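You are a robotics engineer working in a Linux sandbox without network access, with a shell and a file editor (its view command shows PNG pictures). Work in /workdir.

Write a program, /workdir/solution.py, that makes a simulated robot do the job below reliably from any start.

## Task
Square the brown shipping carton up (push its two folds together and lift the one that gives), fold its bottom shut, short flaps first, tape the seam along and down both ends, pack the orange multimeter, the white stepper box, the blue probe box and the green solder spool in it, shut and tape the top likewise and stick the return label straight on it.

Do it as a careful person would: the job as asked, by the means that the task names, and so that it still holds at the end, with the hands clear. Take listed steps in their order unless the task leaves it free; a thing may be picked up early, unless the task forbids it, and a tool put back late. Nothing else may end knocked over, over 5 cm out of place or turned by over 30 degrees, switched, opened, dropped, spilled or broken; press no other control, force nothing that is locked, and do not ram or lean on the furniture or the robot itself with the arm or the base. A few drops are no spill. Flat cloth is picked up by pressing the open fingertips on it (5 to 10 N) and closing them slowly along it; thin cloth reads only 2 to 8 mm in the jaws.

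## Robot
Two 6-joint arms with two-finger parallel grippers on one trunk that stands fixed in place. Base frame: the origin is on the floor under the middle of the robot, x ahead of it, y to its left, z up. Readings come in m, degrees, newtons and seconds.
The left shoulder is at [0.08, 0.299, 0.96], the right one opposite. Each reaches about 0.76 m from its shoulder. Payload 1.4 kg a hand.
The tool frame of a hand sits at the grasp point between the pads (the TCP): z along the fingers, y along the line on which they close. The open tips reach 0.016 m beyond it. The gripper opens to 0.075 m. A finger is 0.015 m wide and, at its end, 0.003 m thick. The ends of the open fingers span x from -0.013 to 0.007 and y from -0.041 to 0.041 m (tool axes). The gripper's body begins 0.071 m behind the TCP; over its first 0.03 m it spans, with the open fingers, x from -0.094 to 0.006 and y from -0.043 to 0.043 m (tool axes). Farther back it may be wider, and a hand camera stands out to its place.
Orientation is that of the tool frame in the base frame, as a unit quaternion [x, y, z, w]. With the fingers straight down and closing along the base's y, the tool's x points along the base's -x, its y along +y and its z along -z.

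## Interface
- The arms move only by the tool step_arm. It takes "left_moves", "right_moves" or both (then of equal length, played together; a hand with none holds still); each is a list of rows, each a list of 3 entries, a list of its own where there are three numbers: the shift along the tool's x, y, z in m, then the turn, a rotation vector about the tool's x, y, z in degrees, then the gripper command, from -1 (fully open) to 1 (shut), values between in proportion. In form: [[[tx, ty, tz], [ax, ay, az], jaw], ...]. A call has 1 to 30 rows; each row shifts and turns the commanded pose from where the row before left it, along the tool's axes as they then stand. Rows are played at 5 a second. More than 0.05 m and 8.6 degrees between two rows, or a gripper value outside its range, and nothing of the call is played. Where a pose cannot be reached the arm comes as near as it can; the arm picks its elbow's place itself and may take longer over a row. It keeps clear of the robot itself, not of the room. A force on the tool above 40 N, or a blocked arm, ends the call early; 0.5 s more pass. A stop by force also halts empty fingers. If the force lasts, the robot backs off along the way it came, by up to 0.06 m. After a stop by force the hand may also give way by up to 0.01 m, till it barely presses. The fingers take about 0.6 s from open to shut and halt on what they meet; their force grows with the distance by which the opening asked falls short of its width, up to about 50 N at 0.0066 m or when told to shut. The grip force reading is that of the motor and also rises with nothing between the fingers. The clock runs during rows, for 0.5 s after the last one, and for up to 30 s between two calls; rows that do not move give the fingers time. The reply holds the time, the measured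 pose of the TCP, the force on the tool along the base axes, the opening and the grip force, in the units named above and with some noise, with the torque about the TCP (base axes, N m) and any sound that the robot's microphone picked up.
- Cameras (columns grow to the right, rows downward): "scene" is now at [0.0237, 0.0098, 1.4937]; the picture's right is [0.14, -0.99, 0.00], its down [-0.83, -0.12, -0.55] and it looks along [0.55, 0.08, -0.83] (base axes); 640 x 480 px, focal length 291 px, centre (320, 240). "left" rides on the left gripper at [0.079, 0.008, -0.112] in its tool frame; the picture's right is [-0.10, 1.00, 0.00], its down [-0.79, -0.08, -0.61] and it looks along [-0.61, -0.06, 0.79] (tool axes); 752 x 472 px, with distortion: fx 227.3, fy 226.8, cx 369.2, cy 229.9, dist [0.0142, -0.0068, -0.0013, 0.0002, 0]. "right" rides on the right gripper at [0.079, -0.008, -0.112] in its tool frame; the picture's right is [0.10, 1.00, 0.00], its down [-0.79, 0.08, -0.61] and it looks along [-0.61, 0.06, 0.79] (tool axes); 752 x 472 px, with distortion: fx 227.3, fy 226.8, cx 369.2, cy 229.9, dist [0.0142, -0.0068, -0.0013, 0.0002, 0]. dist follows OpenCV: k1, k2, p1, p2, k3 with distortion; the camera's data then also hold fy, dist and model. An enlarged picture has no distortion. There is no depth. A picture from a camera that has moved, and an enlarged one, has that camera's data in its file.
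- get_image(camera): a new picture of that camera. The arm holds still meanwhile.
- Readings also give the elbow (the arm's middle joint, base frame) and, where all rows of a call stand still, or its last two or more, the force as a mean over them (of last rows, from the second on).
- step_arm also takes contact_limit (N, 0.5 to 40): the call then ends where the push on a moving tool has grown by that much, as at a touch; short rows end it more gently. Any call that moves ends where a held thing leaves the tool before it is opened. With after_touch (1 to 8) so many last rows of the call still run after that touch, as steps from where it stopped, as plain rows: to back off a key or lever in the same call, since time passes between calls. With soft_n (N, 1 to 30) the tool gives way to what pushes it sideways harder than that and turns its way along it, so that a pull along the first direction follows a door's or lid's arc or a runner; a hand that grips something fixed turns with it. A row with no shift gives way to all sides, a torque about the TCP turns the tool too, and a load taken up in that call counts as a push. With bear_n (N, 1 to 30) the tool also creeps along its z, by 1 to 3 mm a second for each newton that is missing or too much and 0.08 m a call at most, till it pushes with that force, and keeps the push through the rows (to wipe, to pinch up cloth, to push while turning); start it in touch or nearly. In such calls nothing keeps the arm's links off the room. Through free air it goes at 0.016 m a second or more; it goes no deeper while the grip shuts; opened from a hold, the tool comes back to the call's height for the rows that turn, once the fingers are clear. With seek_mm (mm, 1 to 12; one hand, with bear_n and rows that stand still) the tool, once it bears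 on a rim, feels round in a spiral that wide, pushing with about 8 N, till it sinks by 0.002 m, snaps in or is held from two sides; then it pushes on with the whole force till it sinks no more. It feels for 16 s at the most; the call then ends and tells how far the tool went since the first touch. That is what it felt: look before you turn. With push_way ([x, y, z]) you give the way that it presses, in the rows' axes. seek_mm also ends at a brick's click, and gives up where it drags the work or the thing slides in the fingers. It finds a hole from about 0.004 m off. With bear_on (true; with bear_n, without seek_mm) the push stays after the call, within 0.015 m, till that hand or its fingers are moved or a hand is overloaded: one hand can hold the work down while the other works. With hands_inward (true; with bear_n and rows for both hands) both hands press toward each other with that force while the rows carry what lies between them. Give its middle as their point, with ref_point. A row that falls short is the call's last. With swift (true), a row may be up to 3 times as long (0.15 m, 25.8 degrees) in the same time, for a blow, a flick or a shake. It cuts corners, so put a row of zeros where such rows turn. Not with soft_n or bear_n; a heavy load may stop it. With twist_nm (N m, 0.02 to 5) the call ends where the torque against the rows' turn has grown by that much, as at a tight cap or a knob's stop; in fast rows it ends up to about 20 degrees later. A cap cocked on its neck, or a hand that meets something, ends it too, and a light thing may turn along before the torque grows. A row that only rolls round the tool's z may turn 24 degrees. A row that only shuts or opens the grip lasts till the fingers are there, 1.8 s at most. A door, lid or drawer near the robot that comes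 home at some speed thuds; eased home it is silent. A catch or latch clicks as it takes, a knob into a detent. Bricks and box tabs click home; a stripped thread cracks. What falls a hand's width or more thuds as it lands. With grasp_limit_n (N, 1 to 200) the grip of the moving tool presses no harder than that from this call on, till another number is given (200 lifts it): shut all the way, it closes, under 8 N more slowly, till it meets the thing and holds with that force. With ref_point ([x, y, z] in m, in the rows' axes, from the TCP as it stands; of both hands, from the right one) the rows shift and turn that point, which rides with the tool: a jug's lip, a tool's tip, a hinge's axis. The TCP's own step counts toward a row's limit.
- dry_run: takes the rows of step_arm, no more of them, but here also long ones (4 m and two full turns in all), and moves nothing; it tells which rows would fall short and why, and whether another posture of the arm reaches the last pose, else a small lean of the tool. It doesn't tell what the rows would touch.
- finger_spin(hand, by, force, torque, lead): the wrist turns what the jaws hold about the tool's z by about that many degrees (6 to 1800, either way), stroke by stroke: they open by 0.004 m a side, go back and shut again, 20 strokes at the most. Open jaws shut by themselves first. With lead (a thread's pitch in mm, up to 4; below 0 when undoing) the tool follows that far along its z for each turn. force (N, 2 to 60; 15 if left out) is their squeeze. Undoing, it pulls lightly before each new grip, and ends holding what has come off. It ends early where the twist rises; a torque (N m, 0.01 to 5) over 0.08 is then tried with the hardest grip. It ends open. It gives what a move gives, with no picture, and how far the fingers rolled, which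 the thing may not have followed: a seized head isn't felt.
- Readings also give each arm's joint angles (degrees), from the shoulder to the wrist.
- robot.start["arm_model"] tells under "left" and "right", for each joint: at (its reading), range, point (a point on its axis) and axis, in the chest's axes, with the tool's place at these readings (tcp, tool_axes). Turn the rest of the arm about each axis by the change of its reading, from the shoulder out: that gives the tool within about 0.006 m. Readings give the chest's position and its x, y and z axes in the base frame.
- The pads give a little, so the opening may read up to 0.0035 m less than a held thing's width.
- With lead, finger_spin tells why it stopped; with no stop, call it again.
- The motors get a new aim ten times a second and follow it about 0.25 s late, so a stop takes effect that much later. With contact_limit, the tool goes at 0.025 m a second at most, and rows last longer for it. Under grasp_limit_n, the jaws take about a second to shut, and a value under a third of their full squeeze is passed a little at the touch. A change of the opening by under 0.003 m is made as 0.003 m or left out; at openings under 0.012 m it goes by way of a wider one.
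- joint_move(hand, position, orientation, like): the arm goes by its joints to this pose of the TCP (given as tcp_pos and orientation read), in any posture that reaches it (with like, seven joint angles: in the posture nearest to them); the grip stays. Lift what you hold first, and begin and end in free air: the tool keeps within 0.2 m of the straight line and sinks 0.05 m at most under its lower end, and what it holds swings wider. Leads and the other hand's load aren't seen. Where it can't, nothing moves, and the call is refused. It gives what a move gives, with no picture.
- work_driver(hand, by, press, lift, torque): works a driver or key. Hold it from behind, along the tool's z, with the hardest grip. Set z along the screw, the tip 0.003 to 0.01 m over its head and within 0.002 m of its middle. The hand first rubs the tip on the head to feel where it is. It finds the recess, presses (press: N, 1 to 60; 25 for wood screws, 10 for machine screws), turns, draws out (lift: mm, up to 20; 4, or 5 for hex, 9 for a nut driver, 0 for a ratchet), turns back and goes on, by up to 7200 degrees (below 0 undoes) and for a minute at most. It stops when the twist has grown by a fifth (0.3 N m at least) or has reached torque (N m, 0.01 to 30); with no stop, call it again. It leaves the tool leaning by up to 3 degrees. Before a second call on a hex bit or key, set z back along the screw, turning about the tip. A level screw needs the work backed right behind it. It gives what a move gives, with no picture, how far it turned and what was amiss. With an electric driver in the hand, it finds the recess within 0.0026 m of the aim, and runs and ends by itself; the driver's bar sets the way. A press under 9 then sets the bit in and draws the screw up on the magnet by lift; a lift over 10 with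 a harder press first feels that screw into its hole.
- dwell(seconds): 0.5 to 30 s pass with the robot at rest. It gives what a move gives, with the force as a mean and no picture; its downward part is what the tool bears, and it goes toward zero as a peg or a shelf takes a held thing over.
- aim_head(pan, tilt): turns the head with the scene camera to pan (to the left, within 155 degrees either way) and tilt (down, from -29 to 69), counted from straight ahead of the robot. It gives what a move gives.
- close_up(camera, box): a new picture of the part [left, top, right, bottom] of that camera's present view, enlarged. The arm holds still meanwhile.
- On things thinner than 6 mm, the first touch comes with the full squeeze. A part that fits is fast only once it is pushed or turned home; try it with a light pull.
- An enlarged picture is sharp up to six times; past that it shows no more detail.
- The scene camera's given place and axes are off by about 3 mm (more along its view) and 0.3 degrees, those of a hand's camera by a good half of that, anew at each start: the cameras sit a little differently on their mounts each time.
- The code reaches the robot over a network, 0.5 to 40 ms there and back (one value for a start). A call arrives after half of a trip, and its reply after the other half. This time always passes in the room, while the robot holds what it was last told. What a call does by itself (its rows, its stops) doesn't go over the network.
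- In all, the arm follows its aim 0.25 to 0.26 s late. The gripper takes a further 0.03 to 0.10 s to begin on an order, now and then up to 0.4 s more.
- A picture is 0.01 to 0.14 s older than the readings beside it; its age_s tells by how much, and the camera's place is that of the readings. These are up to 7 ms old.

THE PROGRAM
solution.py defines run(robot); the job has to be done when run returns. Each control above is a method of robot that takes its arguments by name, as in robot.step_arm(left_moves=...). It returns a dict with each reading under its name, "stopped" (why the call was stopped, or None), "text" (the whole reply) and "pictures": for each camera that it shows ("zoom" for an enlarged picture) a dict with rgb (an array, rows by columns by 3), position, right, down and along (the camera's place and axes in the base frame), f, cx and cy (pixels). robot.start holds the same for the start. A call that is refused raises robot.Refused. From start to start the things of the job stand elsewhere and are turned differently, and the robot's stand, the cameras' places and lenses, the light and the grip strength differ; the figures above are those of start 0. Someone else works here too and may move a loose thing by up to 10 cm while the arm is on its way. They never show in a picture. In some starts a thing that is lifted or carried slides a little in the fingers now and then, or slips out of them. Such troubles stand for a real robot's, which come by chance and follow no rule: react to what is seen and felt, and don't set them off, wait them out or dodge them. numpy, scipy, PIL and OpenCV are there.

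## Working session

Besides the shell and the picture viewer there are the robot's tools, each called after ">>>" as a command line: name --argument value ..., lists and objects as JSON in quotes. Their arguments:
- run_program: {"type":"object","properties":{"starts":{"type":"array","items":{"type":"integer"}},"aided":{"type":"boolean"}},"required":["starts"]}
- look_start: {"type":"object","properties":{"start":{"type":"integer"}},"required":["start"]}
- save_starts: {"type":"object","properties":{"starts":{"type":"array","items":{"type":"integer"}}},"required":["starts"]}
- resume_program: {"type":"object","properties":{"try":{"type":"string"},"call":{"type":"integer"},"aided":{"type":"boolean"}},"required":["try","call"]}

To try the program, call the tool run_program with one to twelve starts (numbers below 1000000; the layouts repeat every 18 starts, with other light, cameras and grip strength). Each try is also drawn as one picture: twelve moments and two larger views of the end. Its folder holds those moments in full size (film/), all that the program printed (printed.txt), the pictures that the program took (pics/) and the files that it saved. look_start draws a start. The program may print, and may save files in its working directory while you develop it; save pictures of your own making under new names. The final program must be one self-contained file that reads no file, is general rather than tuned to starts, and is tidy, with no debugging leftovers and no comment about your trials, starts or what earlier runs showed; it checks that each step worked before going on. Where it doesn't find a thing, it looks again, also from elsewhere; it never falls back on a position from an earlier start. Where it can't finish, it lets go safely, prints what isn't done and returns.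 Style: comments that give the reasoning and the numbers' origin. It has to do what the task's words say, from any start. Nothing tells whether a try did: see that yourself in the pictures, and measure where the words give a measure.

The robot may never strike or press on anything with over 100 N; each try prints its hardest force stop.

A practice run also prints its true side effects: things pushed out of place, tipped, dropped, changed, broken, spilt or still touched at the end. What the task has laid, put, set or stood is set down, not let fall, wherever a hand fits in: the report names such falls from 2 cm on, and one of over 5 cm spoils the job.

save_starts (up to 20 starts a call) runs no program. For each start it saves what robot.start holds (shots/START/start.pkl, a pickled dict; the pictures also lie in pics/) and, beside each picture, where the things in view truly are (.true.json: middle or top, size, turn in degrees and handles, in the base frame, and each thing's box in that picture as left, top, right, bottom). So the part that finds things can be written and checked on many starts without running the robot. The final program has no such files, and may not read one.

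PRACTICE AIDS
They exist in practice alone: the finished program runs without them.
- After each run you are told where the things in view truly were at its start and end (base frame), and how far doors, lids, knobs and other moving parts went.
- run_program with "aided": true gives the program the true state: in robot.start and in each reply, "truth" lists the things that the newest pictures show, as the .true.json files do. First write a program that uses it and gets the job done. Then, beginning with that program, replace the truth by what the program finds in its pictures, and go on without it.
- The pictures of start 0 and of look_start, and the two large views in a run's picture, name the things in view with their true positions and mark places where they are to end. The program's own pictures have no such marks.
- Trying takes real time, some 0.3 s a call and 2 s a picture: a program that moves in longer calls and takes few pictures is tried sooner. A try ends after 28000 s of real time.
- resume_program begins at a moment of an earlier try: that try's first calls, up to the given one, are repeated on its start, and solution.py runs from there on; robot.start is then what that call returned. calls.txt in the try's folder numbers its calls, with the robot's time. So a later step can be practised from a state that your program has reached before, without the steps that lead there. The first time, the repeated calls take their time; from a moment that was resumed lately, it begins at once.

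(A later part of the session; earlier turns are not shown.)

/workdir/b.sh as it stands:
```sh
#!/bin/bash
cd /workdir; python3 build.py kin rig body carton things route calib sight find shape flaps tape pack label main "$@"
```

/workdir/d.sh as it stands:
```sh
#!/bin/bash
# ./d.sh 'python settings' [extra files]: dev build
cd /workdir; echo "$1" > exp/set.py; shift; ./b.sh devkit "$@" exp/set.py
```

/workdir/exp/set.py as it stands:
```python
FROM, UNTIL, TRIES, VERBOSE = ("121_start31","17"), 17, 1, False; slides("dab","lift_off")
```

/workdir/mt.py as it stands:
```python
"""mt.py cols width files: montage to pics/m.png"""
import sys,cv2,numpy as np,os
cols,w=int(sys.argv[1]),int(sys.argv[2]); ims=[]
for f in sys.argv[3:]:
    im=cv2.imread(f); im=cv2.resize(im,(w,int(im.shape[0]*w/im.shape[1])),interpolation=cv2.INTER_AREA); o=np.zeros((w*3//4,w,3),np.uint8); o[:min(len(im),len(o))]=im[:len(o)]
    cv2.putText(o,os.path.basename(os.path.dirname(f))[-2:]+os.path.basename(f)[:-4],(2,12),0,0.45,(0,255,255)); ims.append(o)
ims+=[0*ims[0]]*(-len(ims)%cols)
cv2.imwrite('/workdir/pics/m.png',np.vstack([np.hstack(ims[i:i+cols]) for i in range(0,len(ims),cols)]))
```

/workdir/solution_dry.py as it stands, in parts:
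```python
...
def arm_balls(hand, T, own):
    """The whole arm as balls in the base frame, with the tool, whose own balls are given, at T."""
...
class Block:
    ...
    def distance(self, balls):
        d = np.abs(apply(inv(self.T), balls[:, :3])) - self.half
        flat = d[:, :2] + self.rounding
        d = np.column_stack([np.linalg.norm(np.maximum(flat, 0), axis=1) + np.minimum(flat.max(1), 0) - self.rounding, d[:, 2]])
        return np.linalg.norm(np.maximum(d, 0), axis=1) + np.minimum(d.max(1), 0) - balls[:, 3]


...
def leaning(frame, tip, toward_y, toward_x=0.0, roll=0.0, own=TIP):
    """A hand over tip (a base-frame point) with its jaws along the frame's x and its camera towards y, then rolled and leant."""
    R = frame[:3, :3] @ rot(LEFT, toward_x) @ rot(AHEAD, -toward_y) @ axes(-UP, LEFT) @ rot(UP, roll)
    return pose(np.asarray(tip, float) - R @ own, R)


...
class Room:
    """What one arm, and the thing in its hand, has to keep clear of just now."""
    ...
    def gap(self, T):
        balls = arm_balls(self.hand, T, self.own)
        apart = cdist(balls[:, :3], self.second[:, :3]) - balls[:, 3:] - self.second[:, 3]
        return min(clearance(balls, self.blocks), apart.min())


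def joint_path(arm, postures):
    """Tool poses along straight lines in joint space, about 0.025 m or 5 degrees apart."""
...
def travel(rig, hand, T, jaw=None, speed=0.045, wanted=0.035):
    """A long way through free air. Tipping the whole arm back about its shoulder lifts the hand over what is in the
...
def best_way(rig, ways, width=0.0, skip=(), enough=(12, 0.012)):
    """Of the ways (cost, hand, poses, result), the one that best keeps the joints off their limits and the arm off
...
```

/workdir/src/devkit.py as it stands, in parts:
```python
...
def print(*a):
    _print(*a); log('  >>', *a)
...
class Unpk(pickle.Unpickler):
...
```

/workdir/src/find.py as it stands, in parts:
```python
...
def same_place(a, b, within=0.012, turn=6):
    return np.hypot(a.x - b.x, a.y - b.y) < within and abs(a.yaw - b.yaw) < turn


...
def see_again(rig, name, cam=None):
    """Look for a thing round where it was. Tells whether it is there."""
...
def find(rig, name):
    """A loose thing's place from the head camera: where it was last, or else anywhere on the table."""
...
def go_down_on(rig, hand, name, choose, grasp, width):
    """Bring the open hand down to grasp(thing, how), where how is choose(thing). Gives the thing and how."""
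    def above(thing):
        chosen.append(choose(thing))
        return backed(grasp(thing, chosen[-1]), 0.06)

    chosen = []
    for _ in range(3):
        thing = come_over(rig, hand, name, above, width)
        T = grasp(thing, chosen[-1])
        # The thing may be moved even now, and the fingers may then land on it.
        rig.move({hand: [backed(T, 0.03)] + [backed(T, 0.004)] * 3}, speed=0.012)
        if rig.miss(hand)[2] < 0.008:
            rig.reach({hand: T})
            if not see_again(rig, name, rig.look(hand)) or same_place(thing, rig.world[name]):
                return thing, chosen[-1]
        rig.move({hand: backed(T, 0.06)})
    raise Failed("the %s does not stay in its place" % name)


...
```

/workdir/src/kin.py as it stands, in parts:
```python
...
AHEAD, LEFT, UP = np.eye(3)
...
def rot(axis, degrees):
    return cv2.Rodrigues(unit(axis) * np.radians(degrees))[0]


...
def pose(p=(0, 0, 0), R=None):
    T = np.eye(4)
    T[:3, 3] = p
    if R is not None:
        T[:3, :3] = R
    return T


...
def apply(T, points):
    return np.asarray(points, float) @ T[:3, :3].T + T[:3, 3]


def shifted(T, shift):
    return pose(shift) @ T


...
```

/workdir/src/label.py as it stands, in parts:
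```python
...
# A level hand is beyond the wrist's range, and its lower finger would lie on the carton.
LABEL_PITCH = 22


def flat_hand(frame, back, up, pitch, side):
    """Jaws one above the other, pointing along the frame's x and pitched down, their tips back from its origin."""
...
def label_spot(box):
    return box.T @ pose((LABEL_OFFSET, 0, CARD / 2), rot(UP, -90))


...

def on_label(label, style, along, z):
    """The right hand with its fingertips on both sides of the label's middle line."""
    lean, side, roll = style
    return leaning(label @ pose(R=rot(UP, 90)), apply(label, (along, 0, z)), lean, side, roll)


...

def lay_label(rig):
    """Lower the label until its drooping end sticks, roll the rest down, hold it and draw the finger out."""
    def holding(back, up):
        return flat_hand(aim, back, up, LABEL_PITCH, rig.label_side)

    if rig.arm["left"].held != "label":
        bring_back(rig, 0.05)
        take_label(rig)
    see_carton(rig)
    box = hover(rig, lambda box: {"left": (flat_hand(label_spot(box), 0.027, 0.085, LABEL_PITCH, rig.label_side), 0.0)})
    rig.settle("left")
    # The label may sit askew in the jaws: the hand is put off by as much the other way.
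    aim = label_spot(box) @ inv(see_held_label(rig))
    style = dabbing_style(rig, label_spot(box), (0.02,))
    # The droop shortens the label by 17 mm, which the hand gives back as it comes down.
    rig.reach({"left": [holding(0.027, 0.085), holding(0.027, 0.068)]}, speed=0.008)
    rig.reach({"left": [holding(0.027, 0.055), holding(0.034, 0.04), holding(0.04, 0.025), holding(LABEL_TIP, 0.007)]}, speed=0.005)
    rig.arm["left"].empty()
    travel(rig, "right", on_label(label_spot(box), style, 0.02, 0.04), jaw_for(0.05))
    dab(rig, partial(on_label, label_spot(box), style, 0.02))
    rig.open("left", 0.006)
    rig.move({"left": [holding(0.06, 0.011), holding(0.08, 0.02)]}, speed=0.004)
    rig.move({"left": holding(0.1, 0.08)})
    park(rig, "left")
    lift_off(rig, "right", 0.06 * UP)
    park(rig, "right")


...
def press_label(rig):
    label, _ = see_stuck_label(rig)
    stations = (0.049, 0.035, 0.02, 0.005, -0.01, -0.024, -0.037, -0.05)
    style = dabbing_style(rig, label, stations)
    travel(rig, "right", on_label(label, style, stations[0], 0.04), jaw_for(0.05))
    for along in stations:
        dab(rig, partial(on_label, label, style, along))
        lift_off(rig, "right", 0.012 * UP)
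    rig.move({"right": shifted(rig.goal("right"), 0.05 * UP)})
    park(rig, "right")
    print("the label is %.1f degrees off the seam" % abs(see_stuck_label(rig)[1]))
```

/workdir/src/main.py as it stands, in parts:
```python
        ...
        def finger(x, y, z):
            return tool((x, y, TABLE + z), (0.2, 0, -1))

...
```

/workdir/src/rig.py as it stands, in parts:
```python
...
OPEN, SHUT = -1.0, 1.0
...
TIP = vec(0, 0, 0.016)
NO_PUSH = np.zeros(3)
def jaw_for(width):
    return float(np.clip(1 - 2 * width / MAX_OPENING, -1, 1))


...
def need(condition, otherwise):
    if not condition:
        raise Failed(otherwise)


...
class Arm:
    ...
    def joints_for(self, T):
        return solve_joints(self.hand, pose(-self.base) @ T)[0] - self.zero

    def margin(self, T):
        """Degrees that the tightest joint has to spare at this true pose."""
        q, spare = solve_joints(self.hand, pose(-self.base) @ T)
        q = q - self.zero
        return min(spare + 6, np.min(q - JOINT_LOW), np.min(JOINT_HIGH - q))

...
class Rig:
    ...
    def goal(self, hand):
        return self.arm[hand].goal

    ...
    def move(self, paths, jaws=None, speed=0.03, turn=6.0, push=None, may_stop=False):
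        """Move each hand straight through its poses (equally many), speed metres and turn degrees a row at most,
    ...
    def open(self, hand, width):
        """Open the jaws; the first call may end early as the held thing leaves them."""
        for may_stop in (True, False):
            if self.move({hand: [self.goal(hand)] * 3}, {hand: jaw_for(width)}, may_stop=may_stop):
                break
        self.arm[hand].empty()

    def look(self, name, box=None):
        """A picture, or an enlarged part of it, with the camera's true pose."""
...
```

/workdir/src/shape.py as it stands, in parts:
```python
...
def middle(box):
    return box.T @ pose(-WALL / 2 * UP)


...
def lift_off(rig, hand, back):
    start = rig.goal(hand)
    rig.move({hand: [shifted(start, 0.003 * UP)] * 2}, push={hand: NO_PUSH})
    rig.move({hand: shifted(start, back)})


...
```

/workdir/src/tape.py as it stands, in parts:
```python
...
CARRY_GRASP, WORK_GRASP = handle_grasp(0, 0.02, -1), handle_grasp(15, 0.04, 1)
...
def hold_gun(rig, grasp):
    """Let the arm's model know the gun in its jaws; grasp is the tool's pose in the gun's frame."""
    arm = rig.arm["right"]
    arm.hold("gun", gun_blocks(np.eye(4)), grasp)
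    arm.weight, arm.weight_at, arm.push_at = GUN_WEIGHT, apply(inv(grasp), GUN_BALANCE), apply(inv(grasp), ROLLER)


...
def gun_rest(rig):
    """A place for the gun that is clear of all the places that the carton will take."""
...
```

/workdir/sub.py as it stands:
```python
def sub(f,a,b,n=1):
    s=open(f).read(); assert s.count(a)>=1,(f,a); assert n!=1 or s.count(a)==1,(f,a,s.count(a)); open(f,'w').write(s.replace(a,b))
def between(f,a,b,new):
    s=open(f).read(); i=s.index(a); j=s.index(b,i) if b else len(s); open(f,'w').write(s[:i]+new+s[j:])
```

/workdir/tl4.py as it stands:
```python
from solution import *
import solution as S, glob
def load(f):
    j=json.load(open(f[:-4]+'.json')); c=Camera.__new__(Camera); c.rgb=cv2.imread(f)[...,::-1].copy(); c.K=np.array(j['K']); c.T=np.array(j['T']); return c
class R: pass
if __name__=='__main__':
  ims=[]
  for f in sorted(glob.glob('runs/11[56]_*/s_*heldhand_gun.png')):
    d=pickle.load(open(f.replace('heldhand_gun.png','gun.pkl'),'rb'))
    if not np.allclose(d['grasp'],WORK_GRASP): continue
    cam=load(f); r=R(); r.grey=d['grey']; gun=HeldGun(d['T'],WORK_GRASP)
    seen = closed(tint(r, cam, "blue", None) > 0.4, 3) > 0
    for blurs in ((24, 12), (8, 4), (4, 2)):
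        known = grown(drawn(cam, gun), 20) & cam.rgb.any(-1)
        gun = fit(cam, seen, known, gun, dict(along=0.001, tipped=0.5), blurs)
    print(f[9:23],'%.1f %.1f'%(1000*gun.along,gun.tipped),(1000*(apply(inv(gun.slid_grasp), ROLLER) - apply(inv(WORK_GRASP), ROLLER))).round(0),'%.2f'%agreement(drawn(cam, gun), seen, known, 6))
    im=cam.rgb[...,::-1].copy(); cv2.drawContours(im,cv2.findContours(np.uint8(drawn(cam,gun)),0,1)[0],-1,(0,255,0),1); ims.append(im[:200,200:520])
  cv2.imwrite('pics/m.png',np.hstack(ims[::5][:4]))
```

>>> resume_program --try "121_start31" --call 917 --aided true

```text
start 31: the program ran to its end; ended at 1846 s after 114 calls; force stops 0; side effects: none; picture: runs/123_start31/film.png
truly, at the start (base frame, m): brown shipping carton middle [0.537, 0.175, 0.742], turned -90.0 degrees; orange multimeter middle [0.509, 0.4, 0.755], turned -106.0 degrees; brown shipping carton inside top [0.497, 0.175, 0.818], turned -90.0 degrees; white stepper box middle [0.391, 0.542, 0.759], turned 61.0 degrees; blue probe box middle [0.542, 0.482, 0.752], turned 95.0 degrees; green solder spool middle [0.542, -0.31, 0.754], turned -75.0 degrees; return label middle [0.647, 0.41, 0.815], turned -90.0 degrees; brown shipping carton back bottom flap middle [0.453, 0.025, 0.751], turned to 0.0 degrees (shut 90.0, open 0.0); brown shipping carton right bottom flap middle [0.457, -0.01, 0.744], turned to -0.0 degrees (shut 90.0, open 0.0); brown shipping carton left bottom flap middle [0.457, 0.21, 0.748], turned to 0.0 degrees (shut 90.0, open 0.0); brown shipping carton front bottom flap middle [0.453, 0.175, 0.742], turned to 0.0 degrees (shut 90.0, open 0.0); brown shipping carton back wall middle [0.537, 0.025, 0.751],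 turned to 178.0 degrees (shut 90.0, open 0.0); white sleeve middle [0.449, 0.636, 0.762], turned 90.0 degrees; brown shipping carton left wall middle [0.537, 0.21, 0.748], turned to 2.0 degrees (shut 90.0, open 0.0); white sleeve middle [0.449, 0.662, 0.762], turned 90.0 degrees; white sleeve middle [0.449, 0.688, 0.762], turned 90.0 degrees
truly, at the end (base frame, m): brown shipping carton middle [0.464, 0.075, 0.787], turned -32.0 degrees; orange multimeter middle [0.413, 0.061, 0.762], turned -123.0 degrees; brown shipping carton inside top [0.423, 0.01, 0.748], turned -32.0 degrees; white stepper box middle [0.378, 0.013, 0.766], turned 59.0 degrees; blue probe box middle [0.499, 0.015, 0.759], turned 57.0 degrees; green solder spool middle [0.451, -0.028, 0.761], turned -20.0 degrees; return label middle [0.445, 0.033, 0.836], turned -123.0 degrees; white sleeve middle [0.449, 0.636, 0.762], turned 90.0 degrees; white sleeve middle [0.449, 0.662, 0.762], turned 90.0 degrees; digit tube middle [0.507, -0.561, 0.778], turned -65.0 degrees; digit tube middle [0.507, -0.515, 0.778], turned -104.0 degrees; white sleeve middle [0.449, 0.688, 0.762], turned 90.0 degrees; digit tube middle [0.507, -0.469, 0.778], turned -82.0 degrees; white sleeve middle [0.449, 0.714, 0.762], turned 90.0 degrees; ball castor middle [0.494, 0.675, 0.765], turned -90.0 degrees; digit tube middle [0.559, -0.561, 0.778], turned -118.0 degrees
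truly, parts that move: brown shipping carton back bottom flap turns from 90 (shut) to 0 (open) degrees: 0 at the start, -11.2 to 90.3 on the way, 90 at the end; brown shipping carton right bottom flap turns from 90 (shut) to 0 (open) degrees: -0 at the start, -0 to 130.5 on the way, 89.7 at the end; brown shipping carton left bottom flap turns from 90 (shut) to 0 (open) degrees: 0 at the start, 0 to 128.4 on the way, 89.7 at the end; brown shipping carton front bottom flap turns from 90 (shut) to 0 (open) degrees: 0 at the start, -9 to 90.3 on the way, 90 at the end; brown shipping carton back wall turns from 90 (shut) to 0 (open) degrees: 178 at the start, 45 to 178 on the way, 92.6 at the end; brown shipping carton left wall turns from 90 (shut) to 0 (open) degrees: 2 at the start, 2 to 135 on the way, 87.4 at the end; brown shipping carton left top flap turns from 90 (shut) to 0 (open) degrees: 0 at the start, 0 to 115.3 on the way, 90 at the end; brown shipping carton front top flap turns from 90 (shut) to 0 (open) degrees: 0 at the start, -7 to 90.3 on the way, 90.3 at the end
the label is 1.3 degrees off the seam
```

```bash
cd /workdir && cat runs/123_start31/log.txt | sed 's/\. / /g; s/  */ /g' | cut -c1-120
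```

```text
== 17 press it down [call 917 t 1758]
 2229 box [0 0.] -34.0 r:[ 31 -50 18.] m[0 3 4.] F[ 1 -3 6.] snap
 2229 box [0 0.] -34.0 r:[ 32 -50 18.] m[ 2 2 11.] F[ 1 -2 6.] snap
 2229 box [0 0.] -34.0 r:[ 32 -50 14.] m[ 1 2 12.] F[ 2 -6 19.] snap
 2230 box [0 0.] -34.0 r:[ 32 -50 17.] m[ 2 3 13.] F[-4 0 6.] snap
 2230 box [0 0.] -34.0 r:[ 32 -49 17.] m[2 4 4.] F[-3 2 1.] snap
 2229 box [0 0.] -34.0 r:[ 33 -48 17.] m[ 2 -9 3.] F[ 6 -9 5.] snap
 2229 box [0 0.] -34.0 r:[ 33 -48 16.] m[ 2 -10 9.] F[ 2 -7 13.] snap
 2229 box [0 0.] -34.0 r:[ 32 -46 12.] m[ 1 -7 10.] F[-3 -8 22.] snap
 2230 box [0 0.] -34.0 r:[ 33 -46 17.] m[ 3 -8 13.] F[-5 -3 8.] snap
 2230 box [ 2 12.] -34.0 r:[ 35 -33 18.] m[4 6 4.] F[-7 2 2.] snap
 2229 box [ 1 13.] -34.0 r:[ 34 -29 18.] m[ 3 -5 5.] F[ 6 -10 8.] snap
 2229 box [ 1 13.] -34.0 r:[ 34 -28 16.] m[ 3 -5 9.] F[-2 -7 15.] snap
 2229 box [ 2 13.] -34.0 r:[ 33 -28 12.] m[ 2 -4 10.] F[-4 -7 22.] snap
 2230 box [ 2 13.] -34.0 r:[ 34 -28 17.] m[ 3 -4 12.] F[-4 -5 9.] snap
 2230 box [ 2 13.] -34.0 r:[ 34 -27 18.] m[ 3 -4 4.] F[-3 -3 4.] snap
 2229 box [ 4 26.] -33.0 r:[ 38 -14 18.] m[ 6 -6 5.] F[ 5 -9 7.] snap
 2229 box [ 4 26.] -33.0 r:[ 38 -14 16.] m[ 6 -5 9.] F[-2 -5 13.] snap
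 2229 box [ 4 26.] -33.0 r:[ 37 -16 15.] m[ 5 -7 13.] F[-0 -3 16.] snap
 2230 box [ 4 26.] -33.0 r:[ 37 -15 18.] m[ 6 -7 13.] F[-4 2 1.] snap
 2230 box [ 4 26.] -33.0 r:[ 35 -12 18.] m[ 3 -4 4.] F[-3 2 -2.] snap
 2229 box [ 4 26.] -33.0 r:[34 -7 19.] m[ 3 -14 5.] F[ 8 -9 0.] snap
 2229 box [ 4 26.] -33.0 r:[35 -6 17.] m[ 3 -12 10.] F[-3 -2 8.] snap
 2229 box [ 5 26.] -33.0 r:[37 -2 14.] m[ 5 -8 12.] F[-4 -6 22.] snap
 2230 box [ 5 26.] -33.0 r:[38 -1 18.] m[ 6 -7 13.] F[-4 -4 7.] snap
 2230 box [ 5 34.] -33.0 r:[37 12 19.] m[5 5 5.] F[-6 2 3.] snap
 2229 box [ 5 34.] -33.0 r:[37 14 19.] m[ 5 -6 5.] F[ 6 -9 6.] snap
 2229 box [ 5 34.] -33.0 r:[37 15 17.] m[ 5 -5 10.] F[-3 -5 14.] snap
 2229 box [ 5 34.] -33.0 r:[36 16 12.] m[ 3 -4 10.] F[-2 -8 23.] snap
 2230 box [ 5 34.] -33.0 r:[38 15 18.] m[ 5 -5 13.] F[-3 -7 8.] snap
 2230 box [ 5 36.] -33.0 r:[37 19 19.] m[ 5 -1 5.] F[-4 -2 4.] snap
 2229 box [ 5 36.] -33.0 r:[38 22 19.] m[ 6 -12 5.] F[ 4 -11 8.] snap
 2229 box [ 5 36.] -33.0 r:[39 23 17.] m[ 6 -10 10.] F[-6 -5 14.] snap
 2229 box [ 5 36.] -33.0 r:[38 29 13.] m[ 5 -4 11.] F[-4 -7 21.] snap
 2230 box [ 5 37.] -33.0 r:[40 29 19.] m[ 7 -4 14.] F[-3 -6 6.] snap
 2230 box [ 6 51.] -32.0 r:[38 45 19.] m[ 6 12 5.] F[-5 -0 2.] snap
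 2229 box [ 6 51.] -32.0 r:[38 49 19.] m[5 3 6.] F[ 5 -10 6.] snap
 2229 box [ 6 51.] -32.0 r:[38 49 17.] m[ 5 3 10.] F[-2 -6 16.] snap
 2229 box [ 6 51.] -32.0 r:[35 47 13.] m[ 3 1 11.] F[-2 -4 22.] snap
 2230 box [ 6 51.] -32.0 r:[37 46 18.] m[ 4 -0 13.] F[-2 -1 8.] snap
 2230 box [ 6 51.] -32.0 r:[37 46 18.] m[ 4 -0 4.] F[-1 -1 3.] snap
 see 1029 see_stuck_label:2216/see_carton:2426 (0.456 -0.027 56.0) sk2.4 f90 n85 -> (0.419 0.006 57.9) sk2.4 f90 n85 | [
 >> the label is 1.3 degrees off the seam
 (0.419 0.006 57.9) sk2.4 f90 n85 | [0.464, 0.075, 0.787] y-32 t90 
== end [call 1031 t 1846]
```

```bash
cd /workdir && cat > /tmp/e.py <<'EOF'
from sub import *
between('src/label.py', 'def on_label(', 'def lay_label(', '''def on_label(label, style, place, z):
    """The shut right hand over this place of the label; the corner of a leaning fingertip is 4 mm below its middle."""
    return leaning(label @ pose(R=rot(UP, 90)), apply(label, (*place, z + 0.004)), *style)


def dabbing_style(rig, label, places):
    ways = [(0.1 * abs(style[0] + 25) + 0.2 * abs(style[1]), "right", [on_label(label, style, place, z) for place in places for z in (0, 0.04)], style)
            for style in product((-25, -15, -35), (-10, -20, 0, -30), (180, 0))]
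    style = best_way(rig, ways, skip=("carton",))
    need(style, "the right hand cannot press the label")
    rig.arm["right"].push_at = TIP
    return style


def dab(rig, finger):
    """Press with 6 N at finger(0), coming straight down."""
    rig.move({"right": [finger(0.025)] * 2}, speed=0.015)
    rig.move({"right": [finger(0.004)] + [finger(0)] * 4}, speed=0.007, push={"right": [NO_PUSH] + [-6 * UP] * 4})


''')
sub('src/label.py', 'dabbing_style(rig, label_spot(box), (0.02,))', 'dabbing_style(rig, label_spot(box), [HELD_AT])')
sub('src/label.py', '''on_label(label_spot(box), style, 0.02, 0.04), jaw_for(0.05))
    dab(rig, partial(on_label, label_spot(box), style, 0.02))''', '''on_label(label_spot(box), style, HELD_AT, 0.04), SHUT)
    dab(rig, partial(on_label, label_spot(box), style, HELD_AT))''')
sub('src/label.py', 'LABEL_PITCH = 22\n', 'LABEL_PITCH = 22\n# Where the right hand holds the label down while the left lets go: on the half that has been laid first.\nHELD_AT = (0.02, 0.0)\n')
between('src/label.py', '    stations = (0.049', '    rig.move({"right": shifted(rig.goal("right"), 0.05 * UP)})', '''    # Two rows of places a fingertip's width apart, from the end that was laid first so that no fold is trapped.
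    places = list(product(np.linspace(0.049, -0.049, 8), (-0.022, 0.022)))
    style = dabbing_style(rig, label, places)
    travel(rig, "right", on_label(label, style, places[0], 0.04), SHUT)
    for place in places:
        dab(rig, partial(on_label, label, style, place))
        lift_off(rig, "right", 0.025 * UP)
''')
EOF
python3 /tmp/e.py; sed -n 100,160p src/label.py | head -5; cat sub.py; ./d.sh 'FROM, UNTIL, TRIES, VERBOSE = ("121_start31","17"), 17, 1, False; slides("dab")'
```

```text
    return style


def dab(rig, finger):
    """Press with 6 N at finger(0), coming straight down."""
def sub(f,a,b,n=1):
    s=open(f).read(); assert s.count(a)>=1,(f,a); assert n!=1 or s.count(a)==1,(f,a,s.count(a)); open(f,'w').write(s.replace(a,b))
def between(f,a,b,new):
    s=open(f).read(); i=s.index(a); j=s.index(b,i) if b else len(s); open(f,'w').write(s[:i]+new+s[j:])
```

>>> resume_program --try "121_start31" --call 917 --aided true

```text
start 31: the program ran to its end; ended at 1860 s after 106 calls; force stops 0; side effects: none; picture: runs/124_start31/film.png
truly, at the start (base frame, m): brown shipping carton middle [0.537, 0.175, 0.742], turned -90.0 degrees; orange multimeter middle [0.509, 0.4, 0.755], turned -106.0 degrees; brown shipping carton inside top [0.497, 0.175, 0.818], turned -90.0 degrees; white stepper box middle [0.391, 0.542, 0.759], turned 61.0 degrees; blue probe box middle [0.542, 0.482, 0.752], turned 95.0 degrees; green solder spool middle [0.542, -0.31, 0.754], turned -75.0 degrees; return label middle [0.647, 0.41, 0.815], turned -90.0 degrees; brown shipping carton back bottom flap middle [0.453, 0.025, 0.751], turned to 0.0 degrees (shut 90.0, open 0.0); brown shipping carton right bottom flap middle [0.457, -0.01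, 0.744], turned to -0.0 degrees (shut 90.0, open 0.0); brown shipping carton left bottom flap middle [0.457, 0.21, 0.748], turned to 0.0 degrees (shut 90.0, open 0.0); brown shipping carton front bottom flap middle [0.453, 0.175, 0.742], turned to 0.0 degrees (shut 90.0, open 0.0); brown shipping carton back wall middle [0.537, 0.025, 0.751], turned to 178.0 degrees (shut 90.0, open 0.0); white sleeve middle [0.449, 0.636, 0.762], turned 90.0 degrees; brown shipping carton left wall middle [0.537, 0.21, 0.748], turned to 2.0 degrees (shut 90.0, open 0.0); white sleeve middle [0.449, 0.662, 0.762], turned 90.0 degrees; white sleeve middle [0.449, 0.688, 0.762], turned 90.0 degrees
truly, at the end (base frame, m): brown shipping carton middle [0.503, 0.041, 0.787], turned -34.0 degrees; return label middle [0.483, 0.0, 0.835], turned -125.0 degrees; white sleeve middle [0.449, 0.636, 0.762], turned 90.0 degrees; white sleeve middle [0.449, 0.662, 0.762], turned 90.0 degrees; digit tube middle [0.507, -0.561, 0.778], turned -65.0 degrees; digit tube middle [0.507, -0.515, 0.778], turned -104.0 degrees; white sleeve middle [0.449, 0.688, 0.762], turned 90.0 degrees; digit tube middle [0.507, -0.469, 0.778], turned -82.0 degrees; white sleeve middle [0.449, 0.714, 0.762], turned 90.0 degrees; ball castor middle [0.494, 0.675, 0.765], turned -90.0 degrees; digit tube middle [0.559, -0.561, 0.778], turned -118.0 degrees; red thumb nut middle [0.408, 0.784, 0.746], turned -90.0 degrees; digit tube middle [0.559, -0.515, 0.778], turned -78.0 degrees; tube rack middle [0.533, -0.515, 0.748], turned -90.0 degrees; digit tube middle [0.559, -0.469, 0.778], turned -95.0 degrees; lithium cell middle [0.538, 0.675, 0.759], turned -90.0 degrees
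truly, parts that move: brown shipping carton back bottom flap turns from 90 (shut) to 0 (open) degrees: 0 at the start, 0 to 90 on the way, 90 at the end; brown shipping carton right bottom flap turns from 90 (shut) to 0 (open) degrees: -0 at the start, -0 to -0 on the way, -0 at the end; brown shipping carton left bottom flap turns from 90 (shut) to 0 (open) degrees: 0 at the start, 0 to 89.7 on the way, 89.7 at the end; brown shipping carton front bottom flap turns from 90 (shut) to 0 (open) degrees: 0 at the start, 0 to 0 on the way, 0 at the end; brown shipping carton back wall turns from 90 (shut) to 0 (open) degrees: 178 at the start, 92.6 to 178 on the way, 92.6 at the end; brown shipping carton left wall turns from 90 (shut) to 0 (open) degrees: 2 at the start, 2 to 87.4 on the way, 87.4 at the end; brown shipping carton right top flap turns from 90 (shut) to 0 (open) degrees: 89.9 at the start, 89.8 to 89.9 on the way, 89.8 at the end; brown shipping carton back top flap turns from 90 (shut) to 0 (open) degrees: 90.2 at the start, 90 to 90.2 on the way, 90 at the end
the label is 1.1 degrees off the seam
```

```bash
cd /workdir && cat runs/124_start31/log.txt | sed 's/\. / /g; s/  */ /g' | cut -c1-120 | awk 'NR%2==1 || NR>33'
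```

```text
== 17 press it down [call 917 t 1758]
 2230 box [0 0.] -34.0 r:[ 6 -50 2.] m[-3 2 -3.] F[ 1 -2 9.] snap
 2230 box [0 0.] -34.0 r:[ 47 -54 2.] m[-5 -1 -4.] F[-0 -1 9.] snap
 2230 box [0 0.] -34.0 r:[ 1 -43 3.] m[-7 -5 -3.] F[-0 1 8.] snap
 2230 box [0 0.] -34.0 r:[ 48 -40 2.] m[-5 -1 -4.] F[ 1 -3 10.] snap
 2230 box [0 0.] -34.0 r:[ 2 -30 3.] m[-7 -6 -3.] F[ 0 -0 9.] snap
 2230 box [0 0.] -34.0 r:[ 48 -28 2.] m[-5 -3 -3.] F[ 1 -2 9.] snap
 2230 box [0 0.] -34.0 r:[ 4 -16 3.] m[-6 -6 -3.] F[ 1 -1 9.] snap
 2230 box [0 0.] -34.0 r:[ 49 -14 3.] m[-4 -3 -3.] F[ 1 -3 10.] snap
 2230 box [0 0.] -34.0 r:[ 4 -1 3.] m[-5 -5 -2.] F[-1 1 9.] snap
 2230 box [0 0.] -34.0 r:[48 2 2.] m[-6 -1 -3.] F[ 1 -3 10.] snap
 2230 box [0 0.] -34.0 r:[ 4 13 3.] m[-6 -5 -3.] F[ 1 -1 9.] snap
 2230 box [0 0.] -34.0 r:[48 16 3.] m[-6 -1 -3.] F[ 1 -3 11.] snap
 2230 box [0 0.] -34.0 r:[ 4 26 4.] m[-7 -6 -2.] F[ 1 -0 9.] snap
 2230 box [0 0.] -34.0 r:[49 29 3.] m[-5 -2 -3.] F[-1 -0 9.] snap
 2230 box [0 0.] -34.0 r:[ 4 41 4.] m[-6 -5 -2.] F[ 1 -0 9.] snap
 2230 box [0 0.] -34.0 r:[50 44 3.] m[-4 -1 -3.] F[-1 -1 10.] snap
 >> the label is 1.1 degrees off the seam
 (0.456 -0.027 56.0) sk2.4 f90 n85 | [0.503, 0.041, 0.787] y-34 t90 
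== end [call 1023 t 1860]
```

```bash
cd /workdir && cat > /tmp/e.py <<'EOF'
from sub import *
sub('src/label.py', '''    """The shut right hand over this place of the label; the corner of a leaning fingertip is 4 mm below its middle."""
    return leaning(label @ pose(R=rot(UP, 90)), apply(label, (*place, z + 0.004)), *style)''', '''    """The right hand with its fingertips z above this place of the label."""
    return leaning(label @ pose(R=rot(UP, 90)), apply(label, (*place, z)), *style)''')
sub('src/label.py', '(-0.022, 0.022)', '(-0.02, 0.024)') if False else None
EOF
python3 /tmp/e.py; grep -A12 "== 18" runs/121_start34/log.txt | cut -c1-200;  ./d.sh 'FROM, UNTIL, TRIES, VERBOSE = ("121_start34","18"), 18, 3, False; trace("go_down_on","come_over"); watch_held()'
```

```text
== 18 put the tape gun back [call 979 t 1817]
  >> mishap: the gun does not stay in its place
    at mishap [1019] l: p[0.231 0.561 1.076] miss[-8.6  1.3 15.8] F[2. 1. 1.] w0.0062 r: p[ 0.308 -0.392  0.829] miss[12.2 -4.8  2.8] F[-0.  2. -2.] w0.0478
     [0.472, 0.042, 0.787] y-37 t90 
   again gun 1026 see_again:2523 (0.292 -0.390 41.9) (0.281 -0.400 40.0)
  >> mishap: the gun does not stay in its place
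    at mishap [1061] l: p[0.23  0.56  1.076] miss[-9.7  0.9 16.4] F[ 1.  1. -1.] w0.0062 r: p[ 0.31  -0.39   0.834] miss[13.3 -2.8  7.6] F[-1. -0. -2.] w0.0478
     [0.472, 0.042, 0.787] y-37 t90 
     (0.426 -0.020 53.7) sk2.2 f90 n83 | [0.472, 0.042, 0.787] y-37 t90 
== end [call 1088 t 1952]
```

>>> resume_program --try "121_start34" --call 979 --aided true

```text
start 34: the program ran to its end; ended at 1881 s after 49 calls; force stops 0; side effects: none; picture: runs/125_start34/film.png
truly, at the start (base frame, m): brown shipping carton middle [0.426, 0.045, 0.742], turned -75.0 degrees; orange multimeter middle [0.426, 0.27, 0.755], turned -3.0 degrees; brown shipping carton inside top [0.388, 0.034, 0.818], turned -75.0 degrees; white stepper box middle [0.437, 0.407, 0.759], turned -50.0 degrees; blue probe box middle [0.519, 0.393, 0.752], turned 3.0 degrees; green solder spool middle [0.546, -0.408, 0.754], turned -83.0 degrees; return label middle [0.592, 0.302, 0.815], turned -90.0 degrees; brown shipping carton back bottom flap middle [0.385, -0.122, 0.751], turned to 0.0 degrees (shut 90.0, open 0.0); brown shipping carton front bottom flap middle [0.346, 0.023, 0.742], turned to 0.0 degrees (shut 90.0, open 0.0); brown shipping carton left bottom flap middle [0.34, 0.058, 0.748], turned to 0.0 degrees (shut 90.0, open 0.0); brown shipping carton back wall middle [0.466, -0.1, 0.751], turned to 178.0 degrees (shut 90.0, open 0.0); brown shipping carton left wall middle [0.417, 0.079, 0.748], turned to 2.0 degrees (shut 90.0, open 0.0); white sleeve middle [0.399, 0.536, 0.762], turned 90.0 degrees; white sleeve middle [0.399, 0.562, 0.762], turned 90.0 degrees; white sleeve middle [0.399, 0.588, 0.762], turned 90.0 degrees; white sleeve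 middle [0.399, 0.614, 0.762], turned 90.0 degrees
truly, at the end (base frame, m): brown shipping carton middle [0.472, 0.042, 0.787], turned -37.0 degrees; orange multimeter middle [0.425, 0.027, 0.762], turned 53.0 degrees; brown shipping carton inside top [0.427, -0.019, 0.748], turned -37.0 degrees; white stepper box middle [0.387, -0.014, 0.766], turned -37.0 degrees; blue probe box middle [0.501, -0.028, 0.759], turned 52.0 degrees; green solder spool middle [0.451, -0.061, 0.761], turned -29.0 degrees; return label middle [0.451, 0.003, 0.835], turned -127.0 degrees; white sleeve middle [0.399, 0.562, 0.762], turned 90.0 degrees; white sleeve middle [0.399, 0.536, 0.762], turned 90.0 degrees; white sleeve middle [0.399, 0.588, 0.762], turned 90.0 degrees; white sleeve middle [0.399, 0.614, 0.762], turned 90.0 degrees; digit tube middle [0.457, -0.569, 0.778], turned -82.0 degrees; digit tube middle [0.457, -0.615, 0.778], turned -104.0 degrees; red thumb nut middle [0.358, 0.684, 0.746], turned -90.0 degrees; ball castor middle [0.444, 0.575, 0.765], turned -90.0 degrees; digit tube middle [0.457, -0.661, 0.778], turned -65.0 degrees
truly, parts that move: brown shipping carton back bottom flap turns from 90 (shut) to 0 (open) degrees: 0 at the start, -7.9 to 90.3 on the way, 90 at the end; brown shipping carton front bottom flap turns from 90 (shut) to 0 (open) degrees: 0 at the start, -4.9 to 90.3 on the way, 90 at the end; brown shipping carton left bottom flap turns from 90 (shut) to 0 (open) degrees: 0 at the start, 0 to 129.3 on the way, 89.7 at the end; brown shipping carton back wall turns from 90 (shut) to 0 (open) degrees: 178 at the start, 45 to 178 on the way, 92.6 at the end; brown shipping carton left wall turns from 90 (shut) to 0 (open) degrees: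 2 at the start, 2 to 135 on the way, 87.4 at the end; brown shipping carton left top flap turns from 90 (shut) to 0 (open) degrees: 0 at the start, 0 to 116.3 on the way, 89.9 at the end; brown shipping carton front top flap turns from 90 (shut) to 0 (open) degrees: 0 at the start, -8.7 to 90.3 on the way, 90.2 at the end; brown shipping carton back top flap turns from 90 (shut) to 0 (open) degrees: 0 at the start, -1.7 to 90.3 on the way, 90.2 at the end
```

```bash
cd /workdir && cat runs/125_start34/log.txt | sed 's/\. / /g; s/  */ /g' | cut -c1-170; ls runs/125_start34/pics | head -50 | tr '\n' ' '
```

```text
== 18 put the tape gun back [call 979 t 1817]
 go_down_on:1195 [988] r: tip[ 0.295 -0.384 0.752] miss[-2 2 -2.] F[ 1 -1 4.]
 go_down_on:1197 [989] r: tip[ 0.296 -0.384 0.749] miss[-1 2 -1.] F[ 0 -0 4.]
 again gun 992 see_again:2524 (0.282 -0.399 40.6) (0.294 -0.389 41.7)
 go_down_on:1200 [993] r: tip[ 0.305 -0.388 0.812] miss[ 8 -2 2.] F[ 0 1 -4.]
 again gun 996 see_again:2524 (0.294 -0.389 41.7) (0.280 -0.401 40.8)
 go_down_on:1195 [1000] r: tip[ 0.298 -0.388 0.754] miss[ 1 -1 -0.] F[ 0 -2 4.]
 go_down_on:1197 [1001] r: tip[ 0.299 -0.389 0.75 ] miss[ 1 -1 -0.] F[-0 -1 4.]
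 again gun 1005 see_again:2524 (0.282 -0.400 40.5) (0.293 -0.389 41.5)
 go_down_on:1200 [1006] r: tip[ 0.308 -0.392 0.813] miss[10 -4 3.] F[-0 1 -4.]
 again gun 1009 see_again:2524 (0.293 -0.389 41.5) (0.281 -0.401 40.9)
 go_down_on:1195 [1013] r: tip[ 0.298 -0.388 0.752] miss[ 1 -0 -2.] F[1 0 4.]
 go_down_on:1197 [1014] r: tip[ 0.299 -0.388 0.748] miss[ 2 -1 -2.] F[1 0 4.]
 (0.426 -0.020 53.7) sk2.2 f90 n83 | [0.472, 0.042, 0.787] y-37 t90 
== end [call 1028 t 1880]
1045_zoom.json 1045_zoom.png 1046_zoom.json 1046_zoom.png 1047_zoom.json 1047_zoom.png 1048_zoom.json 1048_zoom.png 1054_right.json 1054_right.png 1059_right.json 1059_right.png 1063_right.json 1063_right.png 1066_right.json 1066_right.png 1072_right.json 1072_right.png 1076_right.json 1076_right.png 1079_right.json 1079_right.png 1083_right.json 1083_right.png 1094_zoom.json 1094_zoom.png 1095_zoom.json 1095_zoom.png 
```

```bash
cd /workdir && python3 mt.py 2 700 runs/125_start34/pics/1054_right.png runs/125_start34/pics/1059_right.png >/dev/null; grep -rh -A8 '"tape gun\|"blue tape' runs/125_start34/pics/1059_right.json | head -20; python3 - <<'EOF'
from tl4 import *
rig=Unpk(open('runs/125_start34/ck_18.pkl','rb'))
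d=rig.load()
for k,t in d['truth'].items():
    if 'gun' in k: print(k,t)
print(d['rig'].world['gun'])
EOF
```

```text
blue tape gun {'name': 'blue tape gun', 'centre': [0.341, -0.334, 0.769], 'size': [0.307, 0.125, 0.058], 'yaw': 40.0, 'tilt': 0, 'foot_top_z': [0.74, 0.798], 'handles': [[0.281, -0.407, 0.769]], 'n': 859}
Gun(x=np.float64(0.28115462330802327), y=np.float64(-0.40028045767190545), yaw=np.float64(40.09278861558848))
```

View /workdir/pics/m.png

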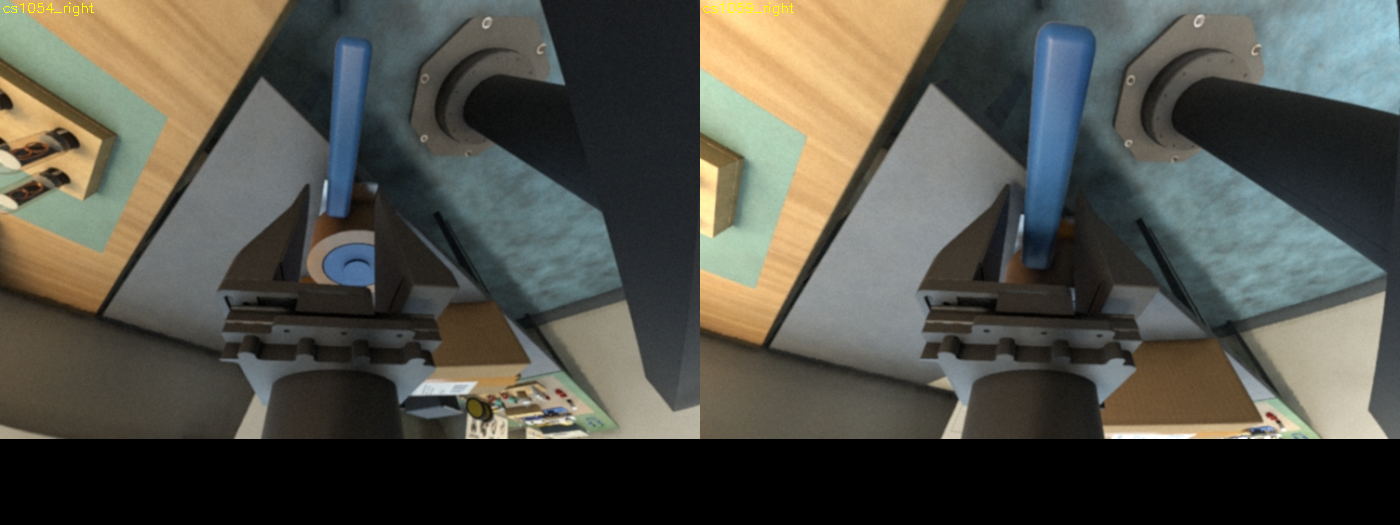

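```bash
cd /workdir && cat > /tmp/e.py <<'EOF'
from sub import *
sub('src/find.py', '''            if not see_again(rig, name, rig.look(hand)) or same_place(thing, rig.world[name]):
''', '''            # From so near, the gun shows only its handle, which tells little about a shift along it.
            if not see_again(rig, name, rig.look(hand)) or same_place(thing, rig.world[name], 0.025 if name == "gun" else 0.012):
''')
EOF
python3 /tmp/e.py; cat tl4.py | head -20; cat > tr1.py <<'EOF'
from tl4 import *
d=Unpk(open('runs/121_start35/ck_3.pkl','rb')).load(); rig=d['rig']
print({k:(round(v.x,3),round(v.y,3),round(v.yaw)) for k,v in rig.world.items() if hasattr(v,'x')}, rig.table_edge, rig.table_sides)
gun=rig.world['gun']; rest=gun_rest(rig); print(rest)
arm=rig.arm['right']
hold_gun(rig,CARRY_GRASP); del rig.world['gun']
arm.goal=shifted(gun.T@CARRY_GRASP,0.04*UP)
T=shifted(rest.T@CARRY_GRASP,0.04*UP)
rig.reply['right_width']=0.022
room=Room(rig,'right')
print(room.gap(arm.goal), room.gap(T), arm.joints_for(arm.goal).round(), arm.joints_for(T).round())
for up in (0,0.05,0.1,0.15,0.2,0.25): print(up, [ (round(arm.margin(shifted(P,up*UP))), round(room.gap(shifted(P,up*UP)),3)) for P in (arm.goal,T)])
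def who(P):
    balls=arm_balls('right',P,room.own)
    g=[(b.distance(balls).min(),b.name) for b in room.blocks]; return min(g)
for P in joint_path(arm,[arm.joints_for(arm.goal),arm.joints_for(T)])[::3]: print(P[:3,3].round(3), who(P))
EOF
python3 tr1.py
```

```text
from solution import *
import solution as S, glob
def load(f):
    j=json.load(open(f[:-4]+'.json')); c=Camera.__new__(Camera); c.rgb=cv2.imread(f)[...,::-1].copy(); c.K=np.array(j['K']); c.T=np.array(j['T']); return c
class R: pass
if __name__=='__main__':
  ims=[]
  for f in sorted(glob.glob('runs/11[56]_*/s_*heldhand_gun.png')):
    d=pickle.load(open(f.replace('heldhand_gun.png','gun.pkl'),'rb'))
    if not np.allclose(d['grasp'],WORK_GRASP): continue
    cam=load(f); r=R(); r.grey=d['grey']; gun=HeldGun(d['T'],WORK_GRASP)
    seen = closed(tint(r, cam, "blue", None) > 0.4, 3) > 0
    for blurs in ((24, 12), (8, 4), (4, 2)):
        known = grown(drawn(cam, gun), 20) & cam.rgb.any(-1)
        gun = fit(cam, seen, known, gun, dict(along=0.001, tipped=0.5), blurs)
    print(f[9:23],'%.1f %.1f'%(1000*gun.along,gun.tipped),(1000*(apply(inv(gun.slid_grasp), ROLLER) - apply(inv(WORK_GRASP), ROLLER))).round(0),'%.2f'%agreement(drawn(cam, gun), seen, known, 6))
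    im=cam.rgb[...,::-1].copy(); cv2.drawContours(im,cv2.findContours(np.uint8(drawn(cam,gun)),0,1)[0],-1,(0,255,0),1); ims.append(im[:200,200:520])
  cv2.imwrite('pics/m.png',np.hstack(ims[::5][:4]))
{'leaflet': (np.float64(0.597), np.float64(0.118), 0), 'carton': (np.float64(0.427), np.float64(-0.005), 0), 'gun': (np.float64(0.417), np.float64(-0.219), -3), 'feeder': (np.float64(0.55), np.float64(0.416), 2), 'multimeter': (np.float64(0.341), np.float64(0.412), -91), 'stepper box': (np.float64(0.406), np.float64(0.511), -20), 'probe box': (np.float64(0.316), np.float64(0.511), -20), 'spool': (np.float64(0.493), np.float64(-0.327), 0)} 0.24600000000000005 [np.float64(-0.38199999999999995), np.float64(0.5920000000000003)]
Gun(x=np.float64(0.30000000000000004), y=np.float64(-0.19999999999999973), yaw=-100)
0.01999999999999992 0.01999999999999992 [10. 40. 90. 47. 90. 15.] [  8.   5. 144.  28.  90. 110.]
0 [(41, np.float64(0.02)), (8, np.float64(0.02))]
0.05 [(32, np.float64(0.02)), (8, np.float64(0.02))]
0.1 [(22, np.float64(0.02)), (8, np.float64(0.02))]
0.15 [(11, np.float64(0.02)), (8, np.float64(0.02))]
0.2 [(-1, np.float64(0.02)), (8, np.float64(0.02))]
0.25 [(-24, np.float64(0.02)), (-3, np.float64(0.02))]
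[ 0.428 -0.218  0.808] (np.float64(0.01999999999999992), "arms' plate")
[ 0.404 -0.213  0.812] (np.float64(0.01999999999999992), "arms' plate")
[ 0.38  -0.209  0.815] (np.float64(0.01999999999999992), "arms' plate")
[ 0.357 -0.208  0.815] (np.float64(-0.009245791964502093), 'bench')
[ 0.335 -0.21   0.814] (np.float64(-0.02420709357294608), 'bench')
[ 0.312 -0.215  0.81 ] (np.float64(-0.02027067499253682), 'bench')
```

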